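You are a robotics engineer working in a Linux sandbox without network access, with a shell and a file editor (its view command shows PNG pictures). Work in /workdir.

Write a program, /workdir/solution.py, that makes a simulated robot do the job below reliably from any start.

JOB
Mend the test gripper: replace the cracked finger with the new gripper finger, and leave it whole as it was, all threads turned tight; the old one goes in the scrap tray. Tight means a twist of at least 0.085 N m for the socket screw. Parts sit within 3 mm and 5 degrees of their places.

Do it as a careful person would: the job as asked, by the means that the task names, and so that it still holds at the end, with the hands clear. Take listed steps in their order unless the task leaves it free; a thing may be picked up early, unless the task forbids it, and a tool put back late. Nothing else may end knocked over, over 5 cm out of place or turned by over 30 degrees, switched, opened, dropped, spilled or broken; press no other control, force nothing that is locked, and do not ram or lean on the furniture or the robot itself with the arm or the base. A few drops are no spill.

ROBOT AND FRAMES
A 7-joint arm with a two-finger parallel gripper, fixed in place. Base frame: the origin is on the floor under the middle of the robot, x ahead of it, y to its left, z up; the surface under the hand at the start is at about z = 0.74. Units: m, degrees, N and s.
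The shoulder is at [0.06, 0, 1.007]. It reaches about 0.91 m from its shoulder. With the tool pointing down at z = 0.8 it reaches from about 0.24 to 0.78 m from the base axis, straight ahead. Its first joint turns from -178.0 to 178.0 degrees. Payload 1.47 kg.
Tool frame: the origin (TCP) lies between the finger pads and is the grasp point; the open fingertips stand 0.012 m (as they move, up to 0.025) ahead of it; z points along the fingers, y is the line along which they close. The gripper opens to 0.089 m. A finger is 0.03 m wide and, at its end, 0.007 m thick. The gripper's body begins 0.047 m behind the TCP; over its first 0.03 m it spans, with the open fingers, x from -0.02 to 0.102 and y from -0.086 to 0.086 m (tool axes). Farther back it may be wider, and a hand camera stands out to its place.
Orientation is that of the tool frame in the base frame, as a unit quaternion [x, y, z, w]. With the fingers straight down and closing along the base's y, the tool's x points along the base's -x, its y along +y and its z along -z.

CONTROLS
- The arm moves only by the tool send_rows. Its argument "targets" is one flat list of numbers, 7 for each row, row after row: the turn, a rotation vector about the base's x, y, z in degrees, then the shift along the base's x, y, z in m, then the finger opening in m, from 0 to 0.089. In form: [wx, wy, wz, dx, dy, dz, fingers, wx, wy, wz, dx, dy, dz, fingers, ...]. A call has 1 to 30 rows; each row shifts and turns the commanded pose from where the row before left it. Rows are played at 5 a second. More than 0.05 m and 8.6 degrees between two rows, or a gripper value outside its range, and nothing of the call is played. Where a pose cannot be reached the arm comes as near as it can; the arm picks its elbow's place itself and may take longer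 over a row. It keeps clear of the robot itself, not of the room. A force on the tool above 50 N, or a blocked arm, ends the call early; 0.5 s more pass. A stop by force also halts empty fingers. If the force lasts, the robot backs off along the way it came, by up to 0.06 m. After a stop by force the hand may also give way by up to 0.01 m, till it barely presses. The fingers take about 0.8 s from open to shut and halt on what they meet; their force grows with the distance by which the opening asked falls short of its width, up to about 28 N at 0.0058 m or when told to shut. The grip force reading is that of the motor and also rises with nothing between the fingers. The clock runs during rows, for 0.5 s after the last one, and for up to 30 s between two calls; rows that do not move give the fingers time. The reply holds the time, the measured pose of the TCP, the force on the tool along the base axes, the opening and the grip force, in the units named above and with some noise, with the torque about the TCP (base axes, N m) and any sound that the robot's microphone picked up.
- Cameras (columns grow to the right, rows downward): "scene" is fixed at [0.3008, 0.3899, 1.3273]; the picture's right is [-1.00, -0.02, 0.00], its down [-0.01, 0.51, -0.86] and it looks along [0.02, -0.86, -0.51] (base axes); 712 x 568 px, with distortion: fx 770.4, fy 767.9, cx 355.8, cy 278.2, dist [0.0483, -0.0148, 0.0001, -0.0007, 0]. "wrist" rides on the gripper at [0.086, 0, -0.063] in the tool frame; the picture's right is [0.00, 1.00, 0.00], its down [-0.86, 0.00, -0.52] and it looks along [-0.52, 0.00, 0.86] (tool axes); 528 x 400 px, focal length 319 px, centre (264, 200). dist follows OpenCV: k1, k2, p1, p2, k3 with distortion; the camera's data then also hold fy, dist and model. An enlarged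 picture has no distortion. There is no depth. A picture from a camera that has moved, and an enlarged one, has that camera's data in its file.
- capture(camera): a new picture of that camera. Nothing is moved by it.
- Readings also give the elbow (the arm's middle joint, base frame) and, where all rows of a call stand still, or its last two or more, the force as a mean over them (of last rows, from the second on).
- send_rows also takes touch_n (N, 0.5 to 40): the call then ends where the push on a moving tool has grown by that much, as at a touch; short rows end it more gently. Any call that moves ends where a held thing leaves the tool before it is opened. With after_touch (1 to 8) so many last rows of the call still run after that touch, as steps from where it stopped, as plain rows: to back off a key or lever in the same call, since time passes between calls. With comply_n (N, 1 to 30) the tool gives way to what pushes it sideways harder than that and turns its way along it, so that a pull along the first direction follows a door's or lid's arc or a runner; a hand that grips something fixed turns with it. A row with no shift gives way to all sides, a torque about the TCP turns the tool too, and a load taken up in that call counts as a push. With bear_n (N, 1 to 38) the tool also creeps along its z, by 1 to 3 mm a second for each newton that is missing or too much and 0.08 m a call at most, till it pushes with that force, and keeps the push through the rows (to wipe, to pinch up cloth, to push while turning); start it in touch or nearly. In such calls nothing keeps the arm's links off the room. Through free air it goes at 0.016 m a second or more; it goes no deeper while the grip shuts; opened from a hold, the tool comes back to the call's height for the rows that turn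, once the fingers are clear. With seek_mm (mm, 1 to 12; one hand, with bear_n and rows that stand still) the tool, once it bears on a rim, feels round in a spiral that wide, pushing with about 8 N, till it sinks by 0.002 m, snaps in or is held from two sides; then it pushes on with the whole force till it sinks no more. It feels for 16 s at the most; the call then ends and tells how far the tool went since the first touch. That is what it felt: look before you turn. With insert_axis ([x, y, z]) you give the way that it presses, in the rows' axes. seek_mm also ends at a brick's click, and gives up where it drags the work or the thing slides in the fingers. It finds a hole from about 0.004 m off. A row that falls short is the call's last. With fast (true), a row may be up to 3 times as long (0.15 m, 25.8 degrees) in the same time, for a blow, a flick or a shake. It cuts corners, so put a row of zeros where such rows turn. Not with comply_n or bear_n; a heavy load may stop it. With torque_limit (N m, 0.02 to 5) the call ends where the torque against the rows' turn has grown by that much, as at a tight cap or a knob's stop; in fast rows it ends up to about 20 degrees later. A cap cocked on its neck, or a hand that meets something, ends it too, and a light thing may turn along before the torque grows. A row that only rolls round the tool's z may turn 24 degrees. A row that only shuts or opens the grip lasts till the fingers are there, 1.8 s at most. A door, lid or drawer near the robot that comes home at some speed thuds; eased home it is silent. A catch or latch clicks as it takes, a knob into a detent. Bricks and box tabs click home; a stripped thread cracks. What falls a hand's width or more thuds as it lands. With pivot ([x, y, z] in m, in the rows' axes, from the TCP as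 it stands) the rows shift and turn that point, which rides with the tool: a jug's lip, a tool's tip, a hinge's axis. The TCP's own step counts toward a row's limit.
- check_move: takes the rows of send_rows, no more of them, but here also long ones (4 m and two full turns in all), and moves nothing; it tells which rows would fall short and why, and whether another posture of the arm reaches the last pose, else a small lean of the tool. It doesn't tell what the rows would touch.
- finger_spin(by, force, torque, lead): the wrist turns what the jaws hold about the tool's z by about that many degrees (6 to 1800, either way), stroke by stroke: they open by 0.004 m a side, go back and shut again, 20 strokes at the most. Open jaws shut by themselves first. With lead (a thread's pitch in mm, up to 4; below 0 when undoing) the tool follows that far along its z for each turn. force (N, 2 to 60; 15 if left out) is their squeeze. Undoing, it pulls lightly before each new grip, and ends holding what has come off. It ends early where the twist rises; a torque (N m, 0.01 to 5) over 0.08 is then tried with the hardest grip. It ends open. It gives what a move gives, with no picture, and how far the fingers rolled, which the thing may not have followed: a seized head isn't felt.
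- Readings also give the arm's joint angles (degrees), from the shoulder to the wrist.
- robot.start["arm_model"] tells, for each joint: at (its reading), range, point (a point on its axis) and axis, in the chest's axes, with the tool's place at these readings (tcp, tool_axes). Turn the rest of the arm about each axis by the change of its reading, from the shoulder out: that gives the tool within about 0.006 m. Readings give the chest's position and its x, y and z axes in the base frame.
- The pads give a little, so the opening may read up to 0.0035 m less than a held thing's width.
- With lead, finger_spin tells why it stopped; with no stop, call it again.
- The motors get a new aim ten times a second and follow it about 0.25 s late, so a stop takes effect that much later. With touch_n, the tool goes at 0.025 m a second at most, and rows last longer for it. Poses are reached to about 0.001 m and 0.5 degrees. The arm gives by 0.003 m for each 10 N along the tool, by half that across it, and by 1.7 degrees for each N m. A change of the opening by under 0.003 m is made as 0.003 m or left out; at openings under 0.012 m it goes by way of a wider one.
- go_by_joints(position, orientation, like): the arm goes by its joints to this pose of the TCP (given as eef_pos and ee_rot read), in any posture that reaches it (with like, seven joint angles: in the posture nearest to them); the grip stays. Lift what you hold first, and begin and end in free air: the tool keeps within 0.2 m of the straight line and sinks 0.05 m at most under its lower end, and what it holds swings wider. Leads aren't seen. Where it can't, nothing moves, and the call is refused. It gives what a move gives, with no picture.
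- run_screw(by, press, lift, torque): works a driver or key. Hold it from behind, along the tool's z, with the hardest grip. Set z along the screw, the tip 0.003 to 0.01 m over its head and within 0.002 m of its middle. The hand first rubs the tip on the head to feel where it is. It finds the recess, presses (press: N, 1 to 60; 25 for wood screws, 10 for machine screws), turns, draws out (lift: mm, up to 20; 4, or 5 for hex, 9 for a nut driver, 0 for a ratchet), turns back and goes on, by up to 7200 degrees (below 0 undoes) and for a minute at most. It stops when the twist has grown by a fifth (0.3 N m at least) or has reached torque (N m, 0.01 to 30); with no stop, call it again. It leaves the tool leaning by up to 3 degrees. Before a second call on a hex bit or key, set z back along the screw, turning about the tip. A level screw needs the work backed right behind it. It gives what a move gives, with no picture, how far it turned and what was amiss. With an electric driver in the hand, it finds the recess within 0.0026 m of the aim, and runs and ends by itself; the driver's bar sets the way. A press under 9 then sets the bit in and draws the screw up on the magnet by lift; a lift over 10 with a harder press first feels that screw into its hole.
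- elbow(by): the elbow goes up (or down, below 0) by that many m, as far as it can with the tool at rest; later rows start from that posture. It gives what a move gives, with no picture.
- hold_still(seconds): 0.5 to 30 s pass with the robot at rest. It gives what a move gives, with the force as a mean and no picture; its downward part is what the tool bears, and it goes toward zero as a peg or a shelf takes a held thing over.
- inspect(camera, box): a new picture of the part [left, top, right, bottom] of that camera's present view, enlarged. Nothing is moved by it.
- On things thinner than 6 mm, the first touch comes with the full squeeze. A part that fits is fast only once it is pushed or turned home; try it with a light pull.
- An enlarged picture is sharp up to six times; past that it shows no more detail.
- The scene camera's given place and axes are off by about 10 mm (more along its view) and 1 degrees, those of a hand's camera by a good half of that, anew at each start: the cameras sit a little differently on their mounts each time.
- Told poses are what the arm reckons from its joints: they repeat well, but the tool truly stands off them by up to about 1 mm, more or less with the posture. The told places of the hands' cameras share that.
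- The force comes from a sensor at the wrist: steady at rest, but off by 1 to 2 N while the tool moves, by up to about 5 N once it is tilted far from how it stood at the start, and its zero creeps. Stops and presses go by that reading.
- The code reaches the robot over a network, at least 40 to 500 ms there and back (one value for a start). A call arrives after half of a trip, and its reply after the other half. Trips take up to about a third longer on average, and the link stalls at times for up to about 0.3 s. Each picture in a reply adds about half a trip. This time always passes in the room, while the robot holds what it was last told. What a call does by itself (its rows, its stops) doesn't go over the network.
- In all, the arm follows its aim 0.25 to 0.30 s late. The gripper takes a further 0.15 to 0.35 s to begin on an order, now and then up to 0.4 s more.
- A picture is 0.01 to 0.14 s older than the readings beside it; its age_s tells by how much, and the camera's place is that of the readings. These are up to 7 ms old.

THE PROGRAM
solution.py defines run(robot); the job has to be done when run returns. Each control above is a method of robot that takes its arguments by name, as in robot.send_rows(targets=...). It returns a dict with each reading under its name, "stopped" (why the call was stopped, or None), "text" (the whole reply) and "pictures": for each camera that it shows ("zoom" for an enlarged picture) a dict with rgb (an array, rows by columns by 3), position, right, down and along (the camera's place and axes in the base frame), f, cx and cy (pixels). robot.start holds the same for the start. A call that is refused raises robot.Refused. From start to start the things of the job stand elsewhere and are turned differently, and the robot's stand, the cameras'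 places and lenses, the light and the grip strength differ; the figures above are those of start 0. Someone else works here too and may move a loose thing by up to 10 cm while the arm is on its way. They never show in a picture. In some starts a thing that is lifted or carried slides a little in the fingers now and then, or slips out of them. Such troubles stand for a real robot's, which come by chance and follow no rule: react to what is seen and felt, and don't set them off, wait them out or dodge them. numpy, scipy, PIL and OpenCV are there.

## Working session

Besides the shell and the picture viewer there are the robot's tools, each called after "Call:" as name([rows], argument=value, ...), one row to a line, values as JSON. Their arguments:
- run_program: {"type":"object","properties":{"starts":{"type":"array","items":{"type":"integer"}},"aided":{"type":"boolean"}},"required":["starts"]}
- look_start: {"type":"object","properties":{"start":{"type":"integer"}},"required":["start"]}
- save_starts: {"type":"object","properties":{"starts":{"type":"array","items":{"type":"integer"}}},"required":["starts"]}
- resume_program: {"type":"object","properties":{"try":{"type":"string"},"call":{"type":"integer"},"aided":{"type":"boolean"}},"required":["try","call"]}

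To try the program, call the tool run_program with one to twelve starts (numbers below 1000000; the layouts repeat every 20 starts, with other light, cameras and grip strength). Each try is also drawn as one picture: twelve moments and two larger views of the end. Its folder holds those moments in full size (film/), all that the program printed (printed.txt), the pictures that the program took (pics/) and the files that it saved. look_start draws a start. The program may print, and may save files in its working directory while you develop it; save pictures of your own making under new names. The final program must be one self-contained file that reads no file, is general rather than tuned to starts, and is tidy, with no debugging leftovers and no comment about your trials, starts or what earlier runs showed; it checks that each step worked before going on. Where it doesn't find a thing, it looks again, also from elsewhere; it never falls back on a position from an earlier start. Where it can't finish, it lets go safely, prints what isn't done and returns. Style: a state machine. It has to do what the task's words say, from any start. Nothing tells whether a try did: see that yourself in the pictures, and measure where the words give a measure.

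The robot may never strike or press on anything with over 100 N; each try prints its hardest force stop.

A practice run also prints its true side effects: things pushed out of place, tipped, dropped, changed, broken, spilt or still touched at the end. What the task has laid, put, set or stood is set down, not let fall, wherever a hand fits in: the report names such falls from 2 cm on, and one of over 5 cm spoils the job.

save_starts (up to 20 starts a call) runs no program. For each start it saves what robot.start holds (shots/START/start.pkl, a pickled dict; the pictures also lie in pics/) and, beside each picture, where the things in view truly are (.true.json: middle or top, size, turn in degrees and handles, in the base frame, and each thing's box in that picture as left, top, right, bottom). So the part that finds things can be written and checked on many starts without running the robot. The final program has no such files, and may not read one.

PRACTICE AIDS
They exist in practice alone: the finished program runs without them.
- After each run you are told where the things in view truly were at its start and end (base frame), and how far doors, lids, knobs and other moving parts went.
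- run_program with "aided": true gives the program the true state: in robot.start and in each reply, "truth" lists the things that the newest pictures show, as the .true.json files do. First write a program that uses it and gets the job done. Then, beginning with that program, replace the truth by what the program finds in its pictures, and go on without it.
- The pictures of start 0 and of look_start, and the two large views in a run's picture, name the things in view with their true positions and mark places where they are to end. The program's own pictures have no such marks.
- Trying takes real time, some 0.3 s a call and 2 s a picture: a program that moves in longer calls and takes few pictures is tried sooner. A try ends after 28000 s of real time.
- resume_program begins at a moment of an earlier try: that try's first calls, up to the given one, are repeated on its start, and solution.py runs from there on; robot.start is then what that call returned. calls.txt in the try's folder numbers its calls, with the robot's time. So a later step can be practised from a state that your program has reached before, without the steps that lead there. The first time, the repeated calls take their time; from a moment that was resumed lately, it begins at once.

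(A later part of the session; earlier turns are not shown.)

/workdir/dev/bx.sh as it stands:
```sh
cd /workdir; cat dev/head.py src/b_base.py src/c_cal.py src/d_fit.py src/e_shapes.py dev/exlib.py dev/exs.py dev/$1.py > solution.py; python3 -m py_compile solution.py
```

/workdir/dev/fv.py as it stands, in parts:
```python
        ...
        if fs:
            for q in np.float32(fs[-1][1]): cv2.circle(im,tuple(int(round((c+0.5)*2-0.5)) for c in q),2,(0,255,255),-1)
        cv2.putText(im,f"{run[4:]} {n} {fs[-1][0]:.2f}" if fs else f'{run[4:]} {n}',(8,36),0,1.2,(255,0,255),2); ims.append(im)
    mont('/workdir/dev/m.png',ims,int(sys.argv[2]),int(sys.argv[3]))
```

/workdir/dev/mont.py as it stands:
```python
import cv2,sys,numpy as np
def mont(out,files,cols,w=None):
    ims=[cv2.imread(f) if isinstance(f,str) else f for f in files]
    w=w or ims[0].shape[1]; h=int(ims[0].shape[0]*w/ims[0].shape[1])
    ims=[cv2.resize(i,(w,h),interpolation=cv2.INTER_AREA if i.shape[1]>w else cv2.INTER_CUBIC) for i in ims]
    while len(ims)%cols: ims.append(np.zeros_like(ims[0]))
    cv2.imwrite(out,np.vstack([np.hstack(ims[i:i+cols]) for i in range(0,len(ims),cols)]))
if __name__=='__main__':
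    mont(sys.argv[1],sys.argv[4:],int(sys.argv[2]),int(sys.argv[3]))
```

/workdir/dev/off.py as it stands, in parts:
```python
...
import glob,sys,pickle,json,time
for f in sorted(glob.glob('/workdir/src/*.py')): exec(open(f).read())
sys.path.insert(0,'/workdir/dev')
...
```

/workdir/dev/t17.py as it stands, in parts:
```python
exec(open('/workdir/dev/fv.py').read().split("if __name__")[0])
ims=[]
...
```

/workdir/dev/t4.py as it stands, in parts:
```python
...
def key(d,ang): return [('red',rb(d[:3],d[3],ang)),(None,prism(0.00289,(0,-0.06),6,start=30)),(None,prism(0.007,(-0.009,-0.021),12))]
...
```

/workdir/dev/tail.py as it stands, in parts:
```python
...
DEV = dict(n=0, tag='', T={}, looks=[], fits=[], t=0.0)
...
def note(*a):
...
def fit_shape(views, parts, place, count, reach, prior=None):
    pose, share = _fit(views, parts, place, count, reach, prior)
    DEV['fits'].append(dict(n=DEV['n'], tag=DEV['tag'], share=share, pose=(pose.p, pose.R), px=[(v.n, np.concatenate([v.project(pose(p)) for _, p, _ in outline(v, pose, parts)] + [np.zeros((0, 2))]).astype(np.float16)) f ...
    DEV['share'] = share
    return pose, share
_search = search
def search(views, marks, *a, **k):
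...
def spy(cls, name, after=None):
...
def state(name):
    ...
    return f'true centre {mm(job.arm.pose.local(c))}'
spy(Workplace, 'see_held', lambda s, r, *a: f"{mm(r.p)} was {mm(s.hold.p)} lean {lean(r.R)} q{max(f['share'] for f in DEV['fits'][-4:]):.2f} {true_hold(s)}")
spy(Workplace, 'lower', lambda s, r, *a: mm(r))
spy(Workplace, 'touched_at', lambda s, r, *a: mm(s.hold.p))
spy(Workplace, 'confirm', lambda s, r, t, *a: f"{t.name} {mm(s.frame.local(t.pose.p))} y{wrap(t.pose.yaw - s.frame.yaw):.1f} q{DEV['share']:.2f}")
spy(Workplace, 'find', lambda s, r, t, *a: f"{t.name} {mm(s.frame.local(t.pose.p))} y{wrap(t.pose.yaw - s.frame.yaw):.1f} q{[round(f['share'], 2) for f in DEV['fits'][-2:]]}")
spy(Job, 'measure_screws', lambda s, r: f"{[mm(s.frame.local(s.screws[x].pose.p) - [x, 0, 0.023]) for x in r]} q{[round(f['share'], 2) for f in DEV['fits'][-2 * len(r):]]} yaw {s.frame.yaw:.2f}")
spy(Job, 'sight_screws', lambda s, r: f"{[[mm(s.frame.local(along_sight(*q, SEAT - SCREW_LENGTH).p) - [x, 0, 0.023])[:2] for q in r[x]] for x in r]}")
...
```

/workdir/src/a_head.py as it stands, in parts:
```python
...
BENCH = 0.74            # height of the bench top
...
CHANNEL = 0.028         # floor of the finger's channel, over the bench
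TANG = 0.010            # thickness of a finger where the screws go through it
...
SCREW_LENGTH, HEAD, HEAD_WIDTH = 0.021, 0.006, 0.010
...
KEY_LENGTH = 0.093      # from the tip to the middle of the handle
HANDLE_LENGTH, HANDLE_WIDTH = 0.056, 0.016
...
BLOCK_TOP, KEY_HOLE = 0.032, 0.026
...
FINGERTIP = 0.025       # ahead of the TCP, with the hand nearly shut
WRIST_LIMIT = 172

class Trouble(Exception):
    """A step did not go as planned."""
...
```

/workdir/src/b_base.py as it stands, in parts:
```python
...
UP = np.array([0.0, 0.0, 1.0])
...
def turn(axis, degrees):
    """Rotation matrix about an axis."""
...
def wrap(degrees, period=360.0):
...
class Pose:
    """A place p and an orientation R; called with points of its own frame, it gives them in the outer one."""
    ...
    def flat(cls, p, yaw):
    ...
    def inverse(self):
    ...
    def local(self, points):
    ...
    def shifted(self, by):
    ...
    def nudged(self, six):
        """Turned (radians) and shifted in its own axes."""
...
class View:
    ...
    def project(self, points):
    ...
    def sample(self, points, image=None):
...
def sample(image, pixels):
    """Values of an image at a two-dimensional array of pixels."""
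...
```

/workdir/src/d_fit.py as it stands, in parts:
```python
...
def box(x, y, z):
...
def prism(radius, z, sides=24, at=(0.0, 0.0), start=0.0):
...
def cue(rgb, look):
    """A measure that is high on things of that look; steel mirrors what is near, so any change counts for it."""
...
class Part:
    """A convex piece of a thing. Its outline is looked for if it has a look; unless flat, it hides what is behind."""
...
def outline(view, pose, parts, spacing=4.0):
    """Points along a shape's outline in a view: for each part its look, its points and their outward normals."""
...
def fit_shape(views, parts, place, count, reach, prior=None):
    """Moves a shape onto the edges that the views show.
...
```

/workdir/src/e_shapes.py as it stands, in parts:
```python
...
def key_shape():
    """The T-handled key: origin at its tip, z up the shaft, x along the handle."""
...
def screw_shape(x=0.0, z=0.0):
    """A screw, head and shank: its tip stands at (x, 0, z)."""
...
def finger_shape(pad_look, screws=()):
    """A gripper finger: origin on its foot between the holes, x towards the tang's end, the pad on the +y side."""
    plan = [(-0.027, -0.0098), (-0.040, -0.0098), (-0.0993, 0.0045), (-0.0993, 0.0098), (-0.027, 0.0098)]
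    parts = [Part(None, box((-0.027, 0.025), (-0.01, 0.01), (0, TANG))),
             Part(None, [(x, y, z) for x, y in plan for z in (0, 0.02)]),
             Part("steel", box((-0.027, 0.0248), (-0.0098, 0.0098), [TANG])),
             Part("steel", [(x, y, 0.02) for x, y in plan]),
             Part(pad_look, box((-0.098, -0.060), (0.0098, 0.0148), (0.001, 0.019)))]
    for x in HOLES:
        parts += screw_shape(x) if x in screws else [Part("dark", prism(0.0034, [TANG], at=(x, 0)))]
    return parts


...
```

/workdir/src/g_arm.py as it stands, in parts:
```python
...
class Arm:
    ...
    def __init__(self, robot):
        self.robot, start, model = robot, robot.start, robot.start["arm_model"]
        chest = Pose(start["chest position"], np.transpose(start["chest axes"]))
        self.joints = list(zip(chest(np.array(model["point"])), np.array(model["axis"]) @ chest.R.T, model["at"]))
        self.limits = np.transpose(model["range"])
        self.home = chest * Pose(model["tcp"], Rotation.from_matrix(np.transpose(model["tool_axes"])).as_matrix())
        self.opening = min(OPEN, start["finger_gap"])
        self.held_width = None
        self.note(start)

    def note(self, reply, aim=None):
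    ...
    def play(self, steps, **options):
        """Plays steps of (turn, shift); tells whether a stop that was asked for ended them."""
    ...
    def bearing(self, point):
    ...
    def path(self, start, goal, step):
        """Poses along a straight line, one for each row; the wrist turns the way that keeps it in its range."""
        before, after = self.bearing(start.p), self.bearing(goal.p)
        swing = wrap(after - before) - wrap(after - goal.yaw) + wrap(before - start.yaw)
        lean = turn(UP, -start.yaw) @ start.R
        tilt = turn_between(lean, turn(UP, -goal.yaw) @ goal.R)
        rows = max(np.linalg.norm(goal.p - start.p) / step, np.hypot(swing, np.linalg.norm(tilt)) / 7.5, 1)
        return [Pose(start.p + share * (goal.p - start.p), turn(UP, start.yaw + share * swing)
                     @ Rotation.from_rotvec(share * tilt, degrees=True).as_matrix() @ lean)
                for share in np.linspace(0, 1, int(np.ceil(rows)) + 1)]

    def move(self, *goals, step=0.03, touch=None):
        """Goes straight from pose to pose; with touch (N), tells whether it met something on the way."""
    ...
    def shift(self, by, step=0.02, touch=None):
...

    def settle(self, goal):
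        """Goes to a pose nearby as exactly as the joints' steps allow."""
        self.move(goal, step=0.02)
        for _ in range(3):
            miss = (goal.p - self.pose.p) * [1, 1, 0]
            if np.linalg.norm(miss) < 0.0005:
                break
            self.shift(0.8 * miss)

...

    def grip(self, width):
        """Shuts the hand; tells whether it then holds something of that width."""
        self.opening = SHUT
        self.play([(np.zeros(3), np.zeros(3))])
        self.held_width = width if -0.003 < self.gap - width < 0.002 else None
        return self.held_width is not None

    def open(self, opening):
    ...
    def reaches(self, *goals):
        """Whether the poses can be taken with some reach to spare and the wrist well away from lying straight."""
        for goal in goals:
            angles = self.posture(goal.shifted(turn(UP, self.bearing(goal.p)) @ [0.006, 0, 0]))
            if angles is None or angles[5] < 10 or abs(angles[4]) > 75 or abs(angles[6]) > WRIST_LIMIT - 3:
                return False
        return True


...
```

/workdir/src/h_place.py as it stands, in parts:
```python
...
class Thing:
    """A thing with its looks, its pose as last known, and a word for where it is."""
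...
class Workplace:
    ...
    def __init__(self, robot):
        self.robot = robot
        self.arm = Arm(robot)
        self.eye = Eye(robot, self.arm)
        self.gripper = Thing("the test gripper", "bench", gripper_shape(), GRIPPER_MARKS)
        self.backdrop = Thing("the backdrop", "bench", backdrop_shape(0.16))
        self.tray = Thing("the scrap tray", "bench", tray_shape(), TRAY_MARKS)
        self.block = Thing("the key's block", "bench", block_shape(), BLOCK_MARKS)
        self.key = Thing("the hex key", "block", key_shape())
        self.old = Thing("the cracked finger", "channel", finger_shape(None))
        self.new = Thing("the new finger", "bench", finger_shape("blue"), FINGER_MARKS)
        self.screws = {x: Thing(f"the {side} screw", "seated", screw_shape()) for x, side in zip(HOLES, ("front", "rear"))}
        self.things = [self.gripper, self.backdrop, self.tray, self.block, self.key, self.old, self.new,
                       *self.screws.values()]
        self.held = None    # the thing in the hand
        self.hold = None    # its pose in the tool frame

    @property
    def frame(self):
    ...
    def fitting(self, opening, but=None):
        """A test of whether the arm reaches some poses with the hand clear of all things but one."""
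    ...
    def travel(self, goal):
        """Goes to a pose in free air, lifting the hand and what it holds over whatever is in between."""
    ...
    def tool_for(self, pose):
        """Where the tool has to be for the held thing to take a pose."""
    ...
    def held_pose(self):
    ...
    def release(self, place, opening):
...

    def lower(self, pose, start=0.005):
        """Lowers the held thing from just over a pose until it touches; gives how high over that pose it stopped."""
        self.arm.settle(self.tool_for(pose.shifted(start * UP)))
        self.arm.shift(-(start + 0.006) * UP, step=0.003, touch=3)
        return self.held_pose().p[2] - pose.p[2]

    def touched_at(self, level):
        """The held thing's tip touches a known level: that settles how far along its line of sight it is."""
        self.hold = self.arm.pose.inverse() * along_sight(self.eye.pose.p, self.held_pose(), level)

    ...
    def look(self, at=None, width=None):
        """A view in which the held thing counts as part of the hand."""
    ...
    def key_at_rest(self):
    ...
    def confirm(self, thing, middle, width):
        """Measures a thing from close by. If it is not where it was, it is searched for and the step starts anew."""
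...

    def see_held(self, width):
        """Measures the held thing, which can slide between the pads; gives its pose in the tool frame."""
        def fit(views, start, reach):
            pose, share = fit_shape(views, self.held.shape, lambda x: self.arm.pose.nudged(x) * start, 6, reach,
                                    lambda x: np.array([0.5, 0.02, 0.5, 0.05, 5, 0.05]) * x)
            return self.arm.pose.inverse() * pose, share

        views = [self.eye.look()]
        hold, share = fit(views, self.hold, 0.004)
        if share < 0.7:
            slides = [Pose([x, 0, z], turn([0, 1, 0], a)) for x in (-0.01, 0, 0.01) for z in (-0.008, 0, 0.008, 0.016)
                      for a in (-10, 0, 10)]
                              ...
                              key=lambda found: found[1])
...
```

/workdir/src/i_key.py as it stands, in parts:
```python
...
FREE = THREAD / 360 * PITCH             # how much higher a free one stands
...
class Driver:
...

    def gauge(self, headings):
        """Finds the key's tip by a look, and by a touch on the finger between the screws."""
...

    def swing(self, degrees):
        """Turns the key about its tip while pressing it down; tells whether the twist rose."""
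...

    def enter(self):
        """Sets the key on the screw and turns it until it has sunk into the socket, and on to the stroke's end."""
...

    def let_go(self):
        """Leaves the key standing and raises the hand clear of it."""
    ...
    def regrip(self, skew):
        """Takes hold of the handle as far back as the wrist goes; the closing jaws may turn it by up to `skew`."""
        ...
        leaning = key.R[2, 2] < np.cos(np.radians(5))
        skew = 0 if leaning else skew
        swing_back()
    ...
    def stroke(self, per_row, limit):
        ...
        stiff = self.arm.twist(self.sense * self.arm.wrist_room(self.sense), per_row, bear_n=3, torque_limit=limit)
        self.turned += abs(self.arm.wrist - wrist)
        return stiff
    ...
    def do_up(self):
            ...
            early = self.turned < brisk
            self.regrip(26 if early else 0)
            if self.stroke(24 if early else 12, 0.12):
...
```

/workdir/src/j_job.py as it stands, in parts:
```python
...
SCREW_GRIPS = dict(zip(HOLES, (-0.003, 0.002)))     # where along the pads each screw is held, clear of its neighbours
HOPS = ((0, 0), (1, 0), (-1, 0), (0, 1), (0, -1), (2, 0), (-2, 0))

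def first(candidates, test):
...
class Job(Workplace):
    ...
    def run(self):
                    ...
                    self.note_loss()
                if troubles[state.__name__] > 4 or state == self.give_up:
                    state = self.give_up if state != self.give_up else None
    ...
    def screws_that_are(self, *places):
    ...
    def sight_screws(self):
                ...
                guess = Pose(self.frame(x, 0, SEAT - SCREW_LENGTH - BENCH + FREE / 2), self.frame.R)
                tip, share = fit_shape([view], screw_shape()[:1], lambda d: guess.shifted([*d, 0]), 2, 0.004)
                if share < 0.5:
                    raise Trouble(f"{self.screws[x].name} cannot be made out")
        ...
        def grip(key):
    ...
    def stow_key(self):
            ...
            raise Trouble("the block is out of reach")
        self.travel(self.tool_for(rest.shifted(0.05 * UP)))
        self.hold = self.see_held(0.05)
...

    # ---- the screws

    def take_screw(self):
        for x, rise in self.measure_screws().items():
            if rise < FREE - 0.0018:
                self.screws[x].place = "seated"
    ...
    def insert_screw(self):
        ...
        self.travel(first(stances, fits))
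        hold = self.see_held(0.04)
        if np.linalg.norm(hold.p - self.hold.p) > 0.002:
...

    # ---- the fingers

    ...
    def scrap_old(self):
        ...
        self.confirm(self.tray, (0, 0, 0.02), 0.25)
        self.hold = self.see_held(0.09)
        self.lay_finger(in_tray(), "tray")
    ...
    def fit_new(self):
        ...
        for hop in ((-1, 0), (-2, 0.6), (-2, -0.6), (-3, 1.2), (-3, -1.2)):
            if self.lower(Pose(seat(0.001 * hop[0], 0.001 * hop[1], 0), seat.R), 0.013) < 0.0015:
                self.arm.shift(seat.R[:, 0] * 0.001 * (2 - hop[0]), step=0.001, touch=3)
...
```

View /workdir/dev/m.png

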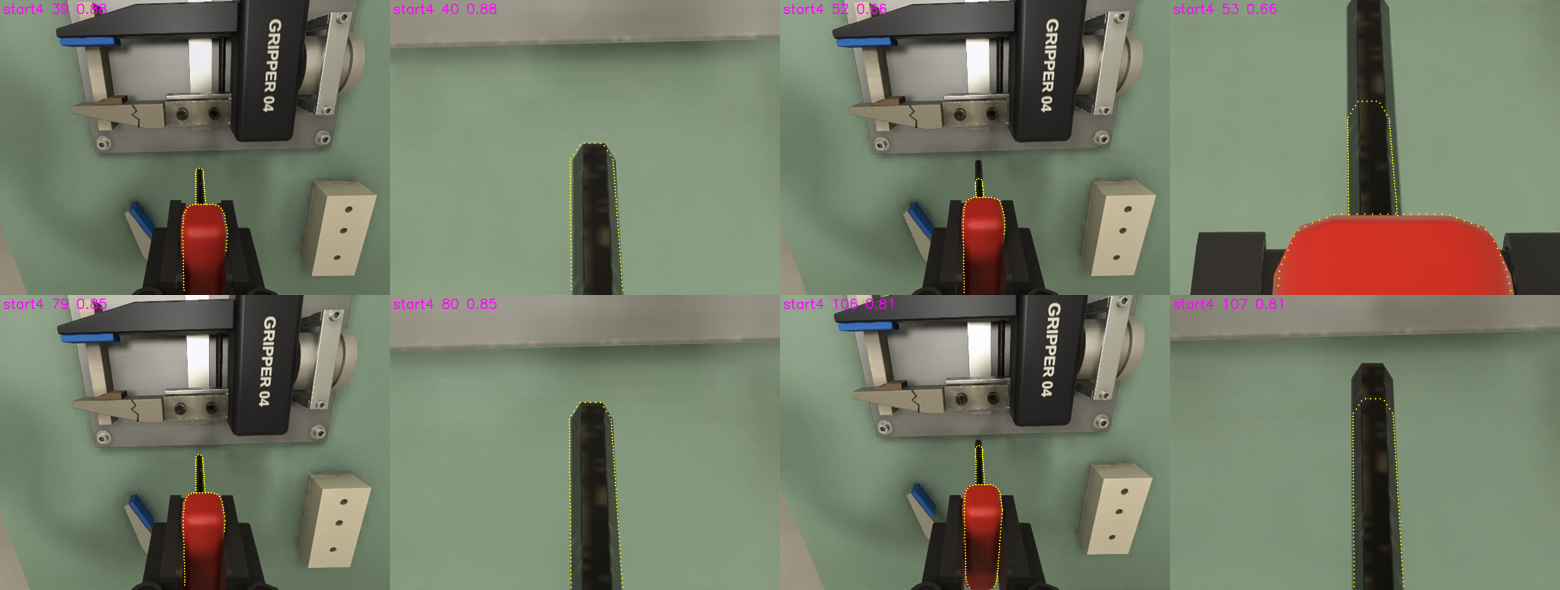

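```bash
cd /workdir; cat > dev/tip.py <<'E'
# tip.py RUN a b : tool position and lean in the true fixture frame, with key truth
exec(open('/workdir/dev/off.py').read())
F=None
for l in open(f'/workdir/runs/{sys.argv[1]}/log.jsonl'):
    e=json.loads(l); r=e['reply']; T={}
    for t in r.get('truth',[]): T.setdefault(t['name'],[]).append(t)
    if F is None and len(T.get('socket screw',[]))==2:
        F=Pose.flat([*np.mean([t['centre'] for t in T['socket screw']],0)[:2],BENCH],T['cracked finger'][0]['yaw']+90)
    if not int(sys.argv[2])<=e['n']<=int(sys.argv[3]) or 'eef_pos' not in r: continue
    P=Pose(r['eef_pos'],Rotation.from_quat(r['ee_rot']).as_matrix()); t=np.reshape(e['args'].get('targets',[0]*7),(-1,7))
    mm=lambda v:np.round(np.asarray(v)*1000,1).tolist()
    k=T.get('hex key'); 
    print(e['n'],'B' if 'bear_n' in e['args'] else ' ',f"rot{t[:,2].sum():.0f}",'cmd',mm(t[:,3:6].sum(0)@F.R),'tcp',mm(F.local(P.p)),'tip',mm(F.local(P(0,0,0.093))),'lean',np.round(np.degrees(-P.R[:,2]@F.R)[:2],1).tolist(),f'y{wrap(P.yaw-F.yaw):.0f}','F',np.round(r['ft_force']@F.R,1).tolist(),k and (mm(F.local(k[0]['centre'])),k[0]['tilt']))
E
python3 dev/tip.py 014_start15 131 166
```

```text
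131   rot0 cmd [0.0, 0.0, 16.0] tcp [-12.1, -1.3, 150.9] tip [-12.3, -1.0, 57.9] lean [0.1, -0.2] y156 F [-0.1, 0.2, -0.5] ([-13.4, -0.0, 110.0], 1)
132   rot-63 cmd [12.9, -40.1, 7.4] tcp [0.7, -41.4, 158.3] tip [0.5, -42.3, 65.3] lean [0.1, 0.6] y94 F [0.1, 0.3, -0.5] ([-0.0, -40.3, 117.0], 1)
135   rot-0 cmd [0.3, 38.8, -6.0] tcp [1.3, -3.0, 152.5] tip [1.1, -1.9, 59.5] lean [0.2, -0.7] y94 F [0.0, 0.0, -0.7] ([0.7, -1.4, 111.0], 0)
136   rot-0 cmd [-0.2, 0.2, -16.1] tcp [1.2, -2.8, 136.3] tip [1.1, -1.6, 43.3] lean [0.1, -0.7] y94 F [0.2, 0.2, -0.6] ([0.7, -1.4, 95.0], 0)
137   rot-0 cmd [0.0, 0.0, -11.0] tcp [1.4, -3.0, 129.9] tip [1.1, -1.9, 36.9] lean [0.2, -0.7] y94 F [0.1, 0.2, 0.0] ([0.7, -1.4, 89.0], 0)
138   rot-0 cmd [0.0, 0.0, 20.0] tcp [1.1, -2.8, 150.5] tip [1.0, -1.7, 57.5] lean [0.1, -0.7] y94 F [0.0, 0.1, -0.7] ([0.7, -1.4, 109.0], 0)
139   rot-212 cmd [11.5, 1.6, 1.3] tcp [11.2, 0.2, 149.4] tip [10.4, -0.5, 56.4] lean [0.5, 0.4] y-118 F [0.1, 0.1, -0.7] ([9.9, -0.7, 108.0], 0)
140   rot-58 cmd [3.2, 0.4, 0.4] tcp [14.0, 0.3, 150.3] tip [13.2, 0.4, 57.3] lean [0.5, -0.1] y-176 F [0.0, 0.1, -0.6] ([12.7, 0.7, 109.0], 0)
141   rot0 cmd [1.7, -1.3, -11.1] tcp [15.6, -1.1, 138.6] tip [14.9, -1.0, 45.6] lean [0.5, -0.1] y-177 F [-0.1, 0.2, -1.0] ([14.1, -0.7, 97.0], 0)
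142 B rot0 cmd [0.0, 0.0, 0.0] tcp [15.8, -1.3, 136.0] tip [15.1, -1.0, 43.0] lean [0.4, -0.2] y-177 F [-1.2, 0.5, 3.7] ([14.8, -1.4, 95.0], 0)
143 B rot75 cmd [0.0, 0.0, 0.0] tcp [16.0, 0.3, 136.0] tip [16.1, -1.4, 43.0] lean [-0.1, 1.1] y-102 F [-0.1, 0.2, 3.4] ([15.6, -0.7, 95.0], 0)
144   rot0 cmd [0.0, 0.0, 12.0] tcp [14.4, -0.7, 145.2] tip [14.5, -1.5, 52.2] lean [-0.0, 0.5] y-102 F [0.3, -0.1, -0.5] ([13.4, -1.4, 104.0], 0)
145   rot-75 cmd [2.3, -0.2, 6.7] tcp [17.0, 0.8, 151.4] tip [16.0, 0.8, 58.4] lean [0.6, 0.0] y-176 F [0.0, 0.1, -0.7] ([15.6, 0.7, 110.0], 0)
146   rot-0 cmd [-0.3, -1.6, -12.5] tcp [16.9, -0.5, 139.4] tip [15.7, -0.4, 46.4] lean [0.7, -0.0] y-177 F [0.1, 0.6, -0.6] ([15.6, -0.7, 98.0], 0)
147 B rot0 cmd [0.0, 0.0, 0.0] tcp [17.1, -1.0, 136.0] tip [15.9, -1.1, 43.0] lean [0.8, 0.1] y-177 F [-1.6, 0.8, 4.4] ([15.6, -0.7, 95.0], 0)
148 B rot75 cmd [0.0, 0.0, 0.0] tcp [15.7, 0.7, 135.9] tip [16.2, -1.1, 42.9] lean [-0.3, 1.1] y-102 F [-0.6, 0.1, 4.1] ([15.6, -0.7, 95.0], 0)
149   rot0 cmd [0.0, 0.0, 12.0] tcp [14.9, 0.9, 144.7] tip [14.6, -0.5, 51.7] lean [0.2, 0.9] y-102 F [-0.1, 0.3, -0.8] ([14.1, -0.7, 104.0], 0)
150   rot-75 cmd [0.2, -1.8, 7.2] tcp [15.2, -0.9, 152.3] tip [14.3, -1.2, 59.3] lean [0.6, 0.2] y-176 F [-0.1, 0.2, -0.7] ([13.4, -1.4, 111.0], 0)
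151   rot-0 cmd [-0.0, 0.0, -13.2] tcp [14.7, -0.0, 139.6] tip [13.8, -0.3, 46.6] lean [0.6, 0.2] y-177 F [-0.1, 0.1, -0.8] ([13.4, 0.0, 99.0], 0)
152   rot0 cmd [0.3, -0.7, 0.0] tcp [15.5, -1.1, 139.2] tip [14.6, -1.3, 46.2] lean [0.6, 0.2] y-177 F [-0.1, 0.3, -0.7] ([14.1, -0.7, 98.0], 0)
153 B rot0 cmd [0.0, 0.0, 0.0] tcp [16.1, -1.1, 135.9] tip [15.2, -1.4, 42.9] lean [0.6, 0.2] y-177 F [-1.3, 0.4, 3.2] ([14.1, -0.7, 95.0], 0)
154 B rot75 cmd [0.0, 0.0, 0.0] tcp [13.6, 0.9, 134.6] tip [13.7, -0.0, 41.6] lean [-0.1, 0.6] y-102 F [0.3, 1.8, 3.0] ([13.4, 0.0, 94.0], 0)
155 B rot75 cmd [0.0, 0.0, 0.0] tcp [12.2, -0.1, 132.5] tip [13.5, -0.3, 39.5] lean [-0.8, 0.1] y-26 F [1.8, 2.3, 2.1] ([13.4, 0.0, 91.0], 0)
156 B rot150 cmd [0.0, 0.0, 0.0] tcp [14.8, -1.9, 132.9] tip [14.0, -0.4, 39.9] lean [0.5, -0.9] y124 F [-3.4, 2.7, 5.2] ([13.4, 0.0, 92.0], 0)
157 B rot30 cmd [0.0, 0.0, 0.0] tcp [15.4, -1.6, 132.6] tip [13.8, 0.0, 39.6] lean [1.0, -1.0] y154 F [-2.9, 2.1, 2.7] ([13.4, 0.0, 92.0], 1)
160   rot0 cmd [0.0, 0.0, 0.0] tcp [15.1, -2.0, 132.3] tip [13.5, -0.4, 39.3] lean [1.0, -1.0] y154 F [-0.3, 0.3, -0.2] ([12.7, -0.7, 92.0], 0)
161   rot0 cmd [-1.5, 0.6, 31.3] tcp [14.3, -2.1, 162.3] tip [14.9, -3.5, 69.3] lean [-0.4, 0.8] y153 F [-0.1, 0.0, -0.3] ([12.7, -0.7, 92.0], 0)
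162   rot-180 cmd [0.0, 0.0, 0.0] tcp [14.9, -1.3, 162.9] tip [15.2, -3.2, 69.9] lean [-0.2, 1.1] y-27 F [-0.1, 0.3, -0.4] ([12.7, -0.7, 92.0], 0)
164   rot-0 cmd [-0.8, 0.6, -28.8] tcp [13.3, -1.3, 134.4] tip [13.5, -1.6, 41.4] lean [-0.1, 0.2] y-26 F [-0.2, -0.4, -0.3] ([12.7, -0.7, 92.0], 0)
165   rot0 cmd [0.0, 0.0, 0.0] tcp [13.2, -0.9, 134.3] tip [13.5, -1.1, 41.3] lean [-0.2, 0.1] y-26 F [-0.1, -0.1, -0.4] ([13.4, 0.0, 92.0], 0)
166 B rot192 cmd [0.0, 0.0, 0.0] tcp [13.5, -0.1, 134.3] tip [13.5, -0.1, 41.3] lean [0.0, 0.0] y166 F [-0.9, 1.1, 3.4] ([13.4, 0.0, 92.0], 0)
```

```bash
cd /workdir; python3 dev/fv.py 014_start15 3 520 280 281 287 244 263 231; W=100 python3 dev/lg.py 014_start15 288 292 @gripper | cut -c1-300
```

```text
288 take_new t505.8 r4  p[576.2, 109.8, 798.8] y106 F[-0.2, 0.2, -0.2] T[-0.02, -0.04, 0.01] g36.3 |gripp [3, -3, 49] y16 t0 
289 take_new t507.7 r6 touc=5 p[575.4, 109.9, 768.8] y106 F[-0.1, 0.1, 0.1] T[-0.02, -0.03, 0.01] g36.3 |gripp [3, -3, 19] y16 t0 
290 take_new t509.4 r1  p[575.4, 109.8, 769.1] y106 F[-0.2, 0.1, 0.3] T[0.0, -0.04, 0.01] g20.1 |gripp [3, -3, 19] y16 t0 
291 take_new t510.9 r4 touc=10 p[575.7, 109.7, 787.4] y106 F[-0.1, 0.4, -1.0] T[-0.05, -0.03, 0.01] g20.1 |gripp [3, -3, 19] y16 t0 
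292 fit_new t512.6 r11  p[570.9, 173.9, 807.8] y78 F[0.2, -0.2, 0.0] T[0.02, 0.02, 0.01] g0.0 |gripp [-37, 19, 58] y16 t0 stopped in row 6: the held thing left the tool; the commanded pose is now the measured one
```

View /workdir/dev/m.png

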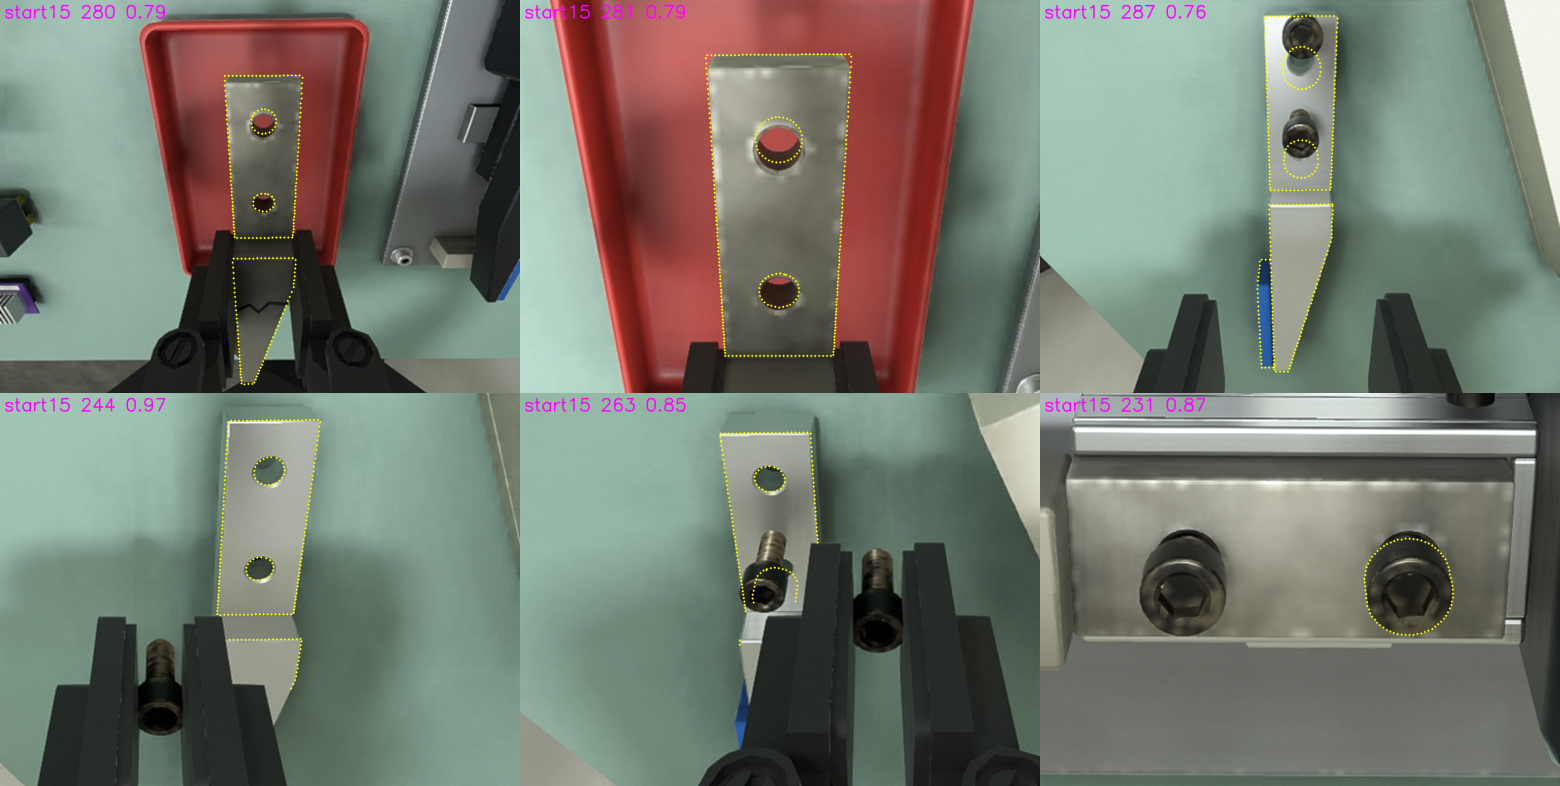

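```bash
cd /workdir; python3 - <<'E'
def sub(p,a,b,n=1):
    s=open(p).read(); assert s.count(a)>=1,(p,a); s=s.replace(a,b) if n==0 else s.replace(a,b,n); open(p,'w').write(s)
def between(p,a,b,new):
    s=open(p).read(); i=s.index(a); j=s.index(b,i) if b else len(s); open(p,'w').write(s[:i]+new+s[j:])
A,E,G,H,I,J=('src/'+x+'.py' for x in('a_head','e_shapes','g_arm','h_place','i_key','j_job'))
sub(A,'WRIST_LIMIT = 172','WRIST_LIMIT = 170')
# shapes
sub(E,'''             Part("steel", [(x, y, 0.02) for x, y in plan]),''','''             Part("steel", box([0.025], (-0.0098, 0.0098), (0.0003, TANG))),
             Part("steel", [(x, y, 0.02) for x, y in plan]),''')
sub(E,'[Part("dark", prism(0.0034, [TANG], at=(x, 0)))]','[Part("steel", prism(0.0034, [TANG], at=(x, 0)))]')
# arm
sub(G,'''        self.held_width = None
        self.note(start)''','''        self.held_width = None
        self.gearing = 1.0      # the tool's turn for each degree of the wrist; the elbow makes up the rest
        self.note(start)''')
between(G,'        before, after = self.bearing(start.p)','        lean = turn(UP, -start.yaw)','''        swing = wrap(goal.yaw - start.yaw)
        if abs(swing) > 8:
            before, after = self.bearing(start.p), self.bearing(goal.p)
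            wound = self.wrist if start is self.aim else 0
            swing = wrap(after - before) - wrap(after - goal.yaw) + wound + wrap(before - start.yaw - wound)
''')
between(G,'    def settle(self, goal):','    def grip(self, width):','''    def settle(self, goal, point=(0, 0, 0)):
        """Goes to a pose nearby, bringing a point of the tool frame as exactly as the joints' steps allow."""
        self.move(goal, step=0.02)
        for _ in range(4):
            miss = (goal(point) - self.pose(point)) * [1, 1, 0]
            if np.linalg.norm(miss) < 0.0005:
                break
            self.shift(0.7 * miss)

    def twist(self, degrees, per_row, **options):
        """Turns about the vertical, anticlockwise from above; rows over 8 degrees need an upright tool."""
        rows, wrist = int(np.ceil(abs(degrees) / per_row)) or 1, self.wrist
        axis = UP if per_row <= 8 else -self.aim.R[:, 2]
        stopped = self.play([(axis * degrees / rows, np.zeros(3))] * rows, **options)
        if abs(self.wrist - wrist) > 140 and not stopped:
            self.gearing = float(np.clip(abs(degrees / (self.wrist - wrist)), 1, 1.08))
        return stopped

    def wrist_room(self, sense):
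        """How far the tool can still turn, anticlockwise (+1) or clockwise (-1)."""
        return (WRIST_LIMIT + sense * self.wrist) * self.gearing

''')
sub(G,'abs(angles[6]) > WRIST_LIMIT - 3','abs(angles[6]) > WRIST_LIMIT - 1')
# fitting
s=open('src/d_fit.py').read()
s+='''

def fit_best(views, parts, places, count, reach, prior=None):
    """fit_shape from several starts; gives the fit with most of its outline on edges."""
    return max((fit_shape(views, parts, place, count, reach, prior) for place in places), key=lambda fit: fit[1])


def run_end(evidence):
    """Index at which a run of positive evidence ends."""
    return int(np.cumsum(np.clip(evidence, -0.2, 0.2)).argmax())
'''
open('src/d_fit.py','w').write(s)
# workplace
between(H,'    def lower(self, pose, start=0.005):','    def touched_at','''    def settle(self, pose):
        self.arm.settle(self.tool_for(pose), self.hold.p)

    def lower(self, pose, over, under):
        """Lowers the held thing from `over` a pose to `under` it or to a touch; gives its height over that pose."""
        self.settle(pose.shifted(over * UP))
        self.arm.shift(-(over + under) * UP, step=0.003, touch=3)
        return self.held_pose().p[2] - pose.p[2]

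''')
between(H,'    def see_held(self, width):',None,'''    def fit_held(self, views, starts, stiffness, reach):
        """Fits the held thing from some holds on. It can slide along the pads: x and z, weighed by their stiffness."""
        prior = np.array([0.5, 0.02, 0.5, stiffness[0], 5, stiffness[1]])
        places = [lambda x, start=start: self.arm.pose.nudged(x) * start for start in starts]
        pose, share = fit_best(views, self.held.shape, places, 6, reach, lambda x: prior * x)
        if share < 0.4:
            raise Trouble(f"{self.held.name} cannot be made out in the hand")
        return self.arm.pose.inverse() * pose

    def see_held(self, width, stiffness=(0.05, 0.05), slides=((0, 0, 0),)):
        """Measures the held thing, trying some slides (x, z, turn); gives its pose in the tool frame."""
        views = [self.eye.look(), self.eye.look(self.held_pose().p, width)]
        return self.fit_held(views, [Pose([x, 0, z], turn([0, 1, 0], a)) * self.hold for x, z, a in slides], stiffness, 0.003)

    def handle_slide(self, view):
        """How far along the fingers the held key's handle seems to be from its place."""
        ahead = self.hold.R[:, 0] * np.sign(self.hold.R[0, 0])
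        edge = self.hold(0, 0, KEY_LENGTH - 0.0078) + 0.0268 * ahead
        slides = np.arange(-0.015, 0.035, 0.0001)
        return slides[run_end(cue(view.sample(self.arm.pose(edge + slides[None, :, None] * UP)), "red")[0] - 0.5)]

    def see_held_key(self):
        """Measures the held key against a plain background: first its handle, then the end of its dark shaft."""
        view = self.eye.look()
        hold = self.hold.shifted(self.handle_slide(view) * UP)
        handle = Pose(hold(0, 0, KEY_LENGTH), np.eye(3))
        holds = [handle * Pose(np.zeros(3), turn([0, 1, 0], a)) * handle.inverse() * hold for a in np.arange(-25, 25, 0.1)]
        tips = np.array([hold.p for hold in holds]) + np.array([[[0, y, 0]] for y in (0, -0.006, 0.006)])
        dark = cue(view.sample(self.arm.pose(tips)), "dark")
        behind_handle = np.arange(len(holds)) <= run_end(cue(view.sample(self.arm.pose(tips[:1])), "red")[0] - 0.5) + 10
        hold = holds[run_end(np.where(behind_handle, 0, dark[0] - dark[1:].max(0) - 0.25))]
        self.hold = self.fit_held([view, self.eye.look(self.arm.pose(hold.p), 0.05)], [hold], (2, 0.05), 0.002)
        self.handle_mark = self.handle_slide(view)

    def check_handle(self):
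        if abs(self.handle_slide(self.eye.look()) - self.handle_mark) > 0.0007:
            raise Trouble("the key slid in the fingers")

    def gauge_key(self):
        """Finds the held key's tip by a look, and by a touch on the finger between the screws."""
        fits = self.fitting(HANDLE_WIDTH)
        spots = [Pose.flat(self.frame(0, 0, CHANNEL + TANG), self.frame.yaw + 90 + off - self.hold.yaw) for off in (0, 20, -20)]
        spot = first(spots, lambda spot: fits(self.tool_for(spot)))
        self.travel(self.tool_for(Pose(self.frame(0, -0.04, 0.07), spot.R)))
        self.see_held_key()
        self.travel(self.tool_for(spot.shifted(0.023 * UP)))
        miss = self.lower(spot, 0.008, 0.009)
        self.touched_at(spot.p[2])
        self.handle_mark += miss * 0
        self.arm.shift(0.02 * UP)
        if abs(miss) > 0.007:
            raise Trouble("the key's tip was not where it seemed")
''')
E
sed -n '/def touched_at/,/^$/p' src/h_place.py
```

```text
    def touched_at(self, level):
        """The held thing's tip touches a known level: that settles how far along its line of sight it is."""
        self.hold = self.arm.pose.inverse() * along_sight(self.eye.pose.p, self.held_pose(), level)
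```

```bash
cd /workdir; cat > dev/ed.py <<'E'
def sub(p,a,b,n=1):
    s=open(p).read(); assert s.count(a)>=1,(p,a); s=s.replace(a,b) if n==0 else s.replace(a,b,n); open(p,'w').write(s)
def between(p,a,b,new):
    s=open(p).read(); i=s.index(a); j=s.index(b,i) if b else len(s); open(p,'w').write(s[:i]+new+s[j:])
def append(p,new): open(p,'a').write(new)
A,B,D,E,F,G,H,I,J=('/workdir/src/'+x+'.py' for x in('a_head','b_base','d_fit','e_shapes','f_find','g_arm','h_place','i_key','j_job'))
E
python3 - <<'E'
exec(open('/workdir/dev/ed.py').read())
between(H,'    def handle_slide(self, view):',None,'''    def handle_slide(self, view, hold):
        """How far along the fingers the key's handle seems to be from where a hold would have it."""
        edge = hold(0, 0, KEY_LENGTH - 0.0078) + 0.0268 * hold.R[:, 0] * np.sign(hold.R[0, 0])
        slides = np.arange(-0.015, 0.035, 0.0001)
        return slides[run_end(cue(view.sample(self.arm.pose(edge + slides[None, :, None] * UP)), "red")[0] - 0.5)]

    def see_held_key(self):
        """Measures the held key against a plain background: first its handle, then the end of its dark shaft."""
        view = self.eye.look()
        hold = self.seen_hold = self.hold.shifted(self.handle_slide(view, self.hold) * UP)
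        handle = Pose(hold(0, 0, KEY_LENGTH), np.eye(3))
        holds = [handle * Pose(np.zeros(3), turn([0, 1, 0], a)) * handle.inverse() * hold for a in np.arange(-25, 25, 0.1)]
        tips = np.array([hold.p for hold in holds]) + np.array([[[0, y, 0]] for y in (0, -0.006, 0.006)])
        colours = view.sample(self.arm.pose(tips))
        dark = cue(colours, "dark")
        past_handle = np.arange(len(holds)) > run_end(cue(colours[0], "red") - 0.5) + 10
        hold = holds[run_end((dark[0] - dark[1:].max(0) - 0.25) * past_handle)]
        self.hold = self.fit_held([view, self.eye.look(self.arm.pose(hold.p), 0.05)], [hold], (2, 0.05), 0.002)

    def check_handle(self):
        if abs(self.handle_slide(self.eye.look(), self.seen_hold)) > 0.0007:
            raise Trouble("the key slid in the fingers")

    def gauge_key(self):
        """Finds the held key's tip by a look, and by a touch on the finger between the screws."""
        spot = Pose.flat(self.frame(0, 0, CHANNEL + TANG), self.frame.yaw + 90 + 180 * (self.hold.R[0, 0] < 0))
        self.travel(self.tool_for(Pose(self.frame(0, -0.04, 0.07), spot.R)))
        self.see_held_key()
        self.travel(self.tool_for(spot.shifted(0.023 * UP)))
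        miss = self.lower(spot, 0.008, 0.009)
        if abs(miss) < 0.007:
            self.touched_at(spot.p[2])
        self.arm.shift(0.02 * UP)
        if abs(miss) >= 0.007:
            raise Trouble("the key's tip was not where it seemed")
''')
sub(H,'''        self.hold = None    # its pose in the tool frame
''','''        self.hold = None    # its pose in the tool frame
        self.seen_hold = None
''')
between(I,'    def gauge(self, headings):','    def swing(','')
between(I,'    def enter(self):','    def let_go(','''    def aim(self, yaw):
        """Brings the tip just over the screw's head, as the camera sees both."""
        work = self.work
        work.travel(work.tool_for(Pose.flat(self.top + 0.016 * UP, yaw)))
        work.check_handle()
        self.arm.move(work.tool_for(Pose.flat(self.top + 0.005 * UP, yaw)))
        guess = Pose(self.top - SCREW_LENGTH * UP, np.eye(3))
        screw, share = fit_shape([work.look(self.top, 0.04)], screw_shape()[:1], lambda d: guess.shifted([*d, 0]), 2, 0.002)
        if share > 0.6:
            self.top = screw(0, 0, SCREW_LENGTH)

    def enter(self):
        """Sets the key on the screw and turns it until it has sunk into the socket, and on to the stroke's end."""
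        work = self.work
        work.gauge_key()
        headings = self.headings()
        for offset in ((0, 0), (0.0008, 0), (-0.0008, 0), (0, 0.0008), (0, -0.0008)):
            self.aim(headings[0])
            work.settle(Pose.flat(self.top + (*offset, 0.002), headings[0]))
            self.arm.play([(np.zeros(3), np.zeros(3))] * 3, bear_n=4, insert_axis=[0, 0, -1])
            left = abs(headings[-1] - headings[0])
            while left > 0:
                stiff = self.swing(min(left, 75))
                left -= 75
                depth = self.top[2] - work.held_pose().p[2]
                if 0.0027 < depth < 0.0054:
                    if left > 0 and not stiff:
                        self.swing(left)
                        self.turned += left
                    return
                if not 0.0006 < depth < 0.0027:
                    break
            self.arm.shift(0.012 * UP)
            if not -0.0015 < depth < 0.0027:
                break
        raise Trouble(f"the key did not go into {self.screw.name}")

''')
sub(I,'skew = 0 if leaning else skew','skew = 4 if leaning else skew')
sub(I,'self.regrip(26 if early else 0)','self.regrip(26 if early else 4)')
sub(I,'self.turned += abs(self.arm.wrist - wrist)','self.turned += abs(self.arm.wrist - wrist) * self.arm.gearing')
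# job
sub(J,'''                tip, share = fit_shape([view], screw_shape()[:1], lambda d: guess.shifted([*d, 0]), 2, 0.004)
''','''                places = [lambda d, hop=hop: guess.shifted([*(d + hop), 0]) for hop in product((-0.003, 0, 0.003), repeat=2)]
                tip, share = fit_best([view], screw_shape()[:1], places, 2, 0.002)
''')
sub(J,'if troubles[state.__name__] > 4 or','if troubles[state.__name__] > 7 or')
between(J,'        self.travel(self.tool_for(rest.shifted(0.05 * UP)))','    # ---- the screws','''        self.gauge_key()
        self.travel(self.tool_for(rest.shifted(0.05 * UP)))
        self.confirm(self.block, (0, 0, BLOCK_TOP), 0.15)
        rest = Pose(self.key_at_rest().p, rest.R)
        for hop in HOPS:
            self.check_handle()
            mouth = rest.shifted(depth * UP + rest.R[:, :2] @ hop * 0.0012)
            if self.lower(mouth, 0.004, 0.006) < -0.004:
                self.arm.shift(-depth * UP, step=0.004, touch=4)
                if self.held_pose().p[2] < rest.p[2] + 0.008:
                    self.release("block", 0.045)
                    self.key.pose = rest
                    self.arm.shift(0.05 * UP)
                    return self.plan
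                break
            self.arm.shift(0.004 * UP)
        self.arm.move(self.tool_for(mouth.shifted(0.015 * UP)), step=0.01)
        raise Trouble("the key did not go into its block")

''')
sub(J,'if rise < FREE - 0.0018:','if rise < FREE / 2:')
between(J,'        hold = self.see_held(0.04)','    # ---- the fingers','''        self.hold = self.see_held(0.04, (0.05, 20), list(product((-0.004, 0, 0.004), [0], [0])))
        self.confirm(self.new, (-0.02, 0, TANG), 0.13)
        self.travel(self.tool_for(Pose.flat(self.new.pose(x, 0, 0.03), self.new.pose.yaw)))
        for attempt, hop in enumerate(HOPS[:1] + HOPS):
            mouth = Pose.flat(self.new.pose(x + 0.001 * hop[0], 0.001 * hop[1], TANG), self.new.pose.yaw)
            if self.lower(mouth, 0.003, 0.0105) < -0.006:
                self.release("new finger", 0.02)
                self.screws[x].pose = None
                self.new.shape = finger_shape("blue", self.screws_that_are("new finger"))
                self.arm.shift(0.03 * UP)
                return self.plan
            if attempt == 0:
                self.touched_at(mouth.p[2])
            self.arm.shift(0.003 * UP)
        self.arm.shift(0.02 * UP)
        raise Trouble(f"{self.held.name} did not go into the new finger")

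''')
sub(J,'self.hold = self.see_held(0.09)','self.hold = self.see_held(0.09, slides=FINGER_SLIDES)')
sub(J,'hold = self.see_held(0.09)','hold = self.see_held(0.09, slides=FINGER_SLIDES)')
sub(J,'''HOPS = (''','''FINGER_SLIDES = list(product((-0.004, 0, 0.004), (0, 0.004, 0.008), (-6, 0, 6)))
HOPS = (''')
sub(J,'seat.R), 0.013) < 0.0015','seat.R), 0.013, 0.004) < 0.0015')
T='/workdir/dev/tail.py'
sub(T,"spy(Workplace, 'see_held', lambda","spy(Workplace, 'fit_held', lambda")
sub(T,"q{max(f['share'] for f in DEV['fits'][-4:]):.2f}","q{max(f['share'] for f in DEV['fits'][-len(a[1]):]):.2f}")
sub(T,"spy(Workplace, 'lower'","spy(Workplace, 'handle_slide', lambda s, r, *a: mm(r))\nspy(Driver, 'aim', lambda s, r, *a: f\"{mm(s.work.frame.local(s.top))} q{DEV['share']:.2f}\")\nspy(Workplace, 'lower'")
sub(T,"q{[round(f['share'], 2) for f in DEV['fits'][-2 * len(r):]]}","")
sub(T,"""    DEV['fits'].append(dict(n=DEV['n'], tag=DEV['tag'], share=share, pose=(pose.p, pose.R), px=[(v.n, np.concatenate([v.project(pose(p)) for _, p, _ in outline(v, pose, parts)] + [np.zeros((0, 2))]).astype(np.float16)) for v in views]))
    DEV['share'] = share
    return pose, share
""","""    if not DEV.get('quiet'): keep(views, parts, pose, share)
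    return pose, share
def keep(views, parts, pose, share):
    DEV['fits'].append(dict(n=DEV['n'], tag=DEV['tag'], share=share, pose=(pose.p, pose.R), px=[(v.n, np.concatenate([v.project(pose(p)) for _, p, _ in outline(v, pose, parts)] + [np.zeros((0, 2))]).astype(np.float16)) for v in views]))
    DEV['share'] = share
_best = fit_best
def fit_best(views, parts, *a):
    DEV['quiet'] = True; pose, share = _best(views, parts, *a); DEV['quiet'] = False
    keep(views, parts, pose, share); return pose, share
""")
sub(T,"q{max(f['share'] for f in DEV['fits'][-len(a[1]):]):.2f}","q{DEV['share']:.2f}")
sub('/workdir/dev/fv.py',"""        if fs:
            for q in np.float32(fs[-1][1]):""","""        for f in fs[-3:]:
            for q in np.float32(f[1]):""")
E
cat > /tmp/t1.py <<'E'
exec(open('/workdir/dev/fv.py').read().split("if __name__")[0])
class W(Workplace):
    def __init__(s,run,n1,n2):
        s.v=[view(run,n1),view(run,n2)]; v=s.v[0]
        class A: pass
        s.arm=A(); s.arm.pose=v.tool; s.eye=A(); it=iter(s.v); s.eye.look=lambda *a:next(it); s.eye.pose=v.pose
        name,p,R=v.meta['hold']; s.hold=Pose(p,R); s.held=Thing(name,'hand',key_shape() if 'key' in name else screw_shape() if 'screw' in name else finger_shape(None))
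        n={'the hex key':'hex key','the cracked finger':'cracked finger'}.get(name,'socket screw')
        s.true=min((v.tool.local(t['centre']) for t in v.T[n]),key=np.linalg.norm)
mm=lambda v:np.round(np.asarray(v)*1000,1).tolist()
for run,n in [('014_start3',39),('014_start3',47),('014_start4',39),('014_start4',52),('014_start4',79),('014_start4',106),('014_start4',145),('014_start15',51),('014_start15',133),('014_start10',39)]:
    w=W(run,n,n+1); h=w.hold; w.see_held_key(); print(run,n,'was',mm(h.p),'slide',mm(w.seen_hold.p[2]-h.p[2]),'now',mm(w.hold.p),np.round(np.degrees(w.hold.R[:2,2]),1),'centre',mm(w.hold(0,0,.051)),'true',mm(w.true))
for n in (242,261):
    w=W('014_start15',n,n+1); h=w.see_held(0.04,(0.05,20),list(product((-0.004,0,0.004),[0],[0]))); print(mm(w.hold.p),mm(h.p),np.round(np.degrees(h.R[:2,2]),1),mm(h(0,0,.0105)),mm(w.true))
w=W('014_start15',280,281); t=time.time(); h=w.see_held(0.09,slides=FINGER_SLIDES); print(mm(w.hold.p),mm(h.p),np.round(np.degrees(h.R[:2,2]),1),mm(h(-.037,0.003,.01)),mm(w.true),time.time()-t)
E
python3 /tmp/t1.py
```

```text
014_start3 39 was [-0.1, 0.0, 92.8] slide 0.1 now [0.2, 0.0, 93.1] [0.2 0.1] centre [0.3, 0.1, 42.1] true [0.6, 0.1, 41.5]
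014_start3 47 was [-2.7, 0.2, 98.5] slide -0.2 now [-2.7, 0.2, 98.7] [-0.8  0.1] centre [-3.4, 0.3, 47.7] true [0.6, 0.0, 42.2]
014_start4 39 was [-16.9, 0.5, 91.8] slide 0.8 now [-16.6, 0.8, 92.4] [ 9.7 -0.1] centre [-8.0, 0.7, 42.1] true [-6.3, -0.2, 40.6]
014_start4 52 was [-15.8, 0.7, 91.2] slide 3.6 now [-13.1, 0.1, 95.9] [8. 0.] centre [-6.0, 0.2, 45.4] true [-5.8, 0.2, 47.2]
014_start4 79 was [-17.8, 0.3, 96.9] slide 0.6 now [-13.1, 0.5, 98.8] [ 6.8 -0.1] centre [-7.1, 0.4, 48.1] true [-6.3, 0.1, 47.7]
014_start4 106 was [-12.6, 0.4, 98.0] slide 5.5 now [-3.4, -0.4, 106.4] [0.7 0.1] centre [-2.8, -0.3, 55.4] true [-2.8, -0.3, 56.8]
014_start4 145 was [-9.5, -0.2, 107.3] slide 1.2 now [-5.4, -0.0, 109.2] [ 0.4 -0. ] centre [-5.1, -0.0, 58.2] true [-3.5, -0.7, 56.7]
014_start15 51 was [0.1, 0.4, 93.0] slide -0.5 now [-0.1, -0.0, 92.9] [ 0.2 -0.1] centre [0.1, -0.1, 41.9] true [0.1, -0.4, 42.0]
014_start15 133 was [0.4, 0.3, 93.3] slide 1.8 now [-0.5, -0.1, 95.1] [0.4 0. ] centre [-0.2, -0.0, 44.1] true [1.6, -0.5, 41.3]
014_start10 39 was [-0.3, 0.6, 93.3] slide -0.3 now [-0.6, 0.7, 93.8] [0.1 0.2] centre [-0.5, 0.9, 42.8] true [-1.8, -1.0, 42.7]
[-2.6, 0.0, 37.8] [-3.3, -0.1, 37.8] [2.  0.1] [-3.0, -0.1, 27.3] [-2.3, -0.9, 26.3]
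[1.9, 0.0, 37.7] [1.5, -0.1, 37.7] [2.3 0.1] [1.9, -0.1, 27.2] [2.7, -0.7, 25.7]
[41.4, 0.0, 29.4] [42.7, -0.1, 29.7] [ 0.2 -0.1] [5.7, -3.0, 19.6] [4.2, -2.7, 19.8] 1.3469421863555908
```

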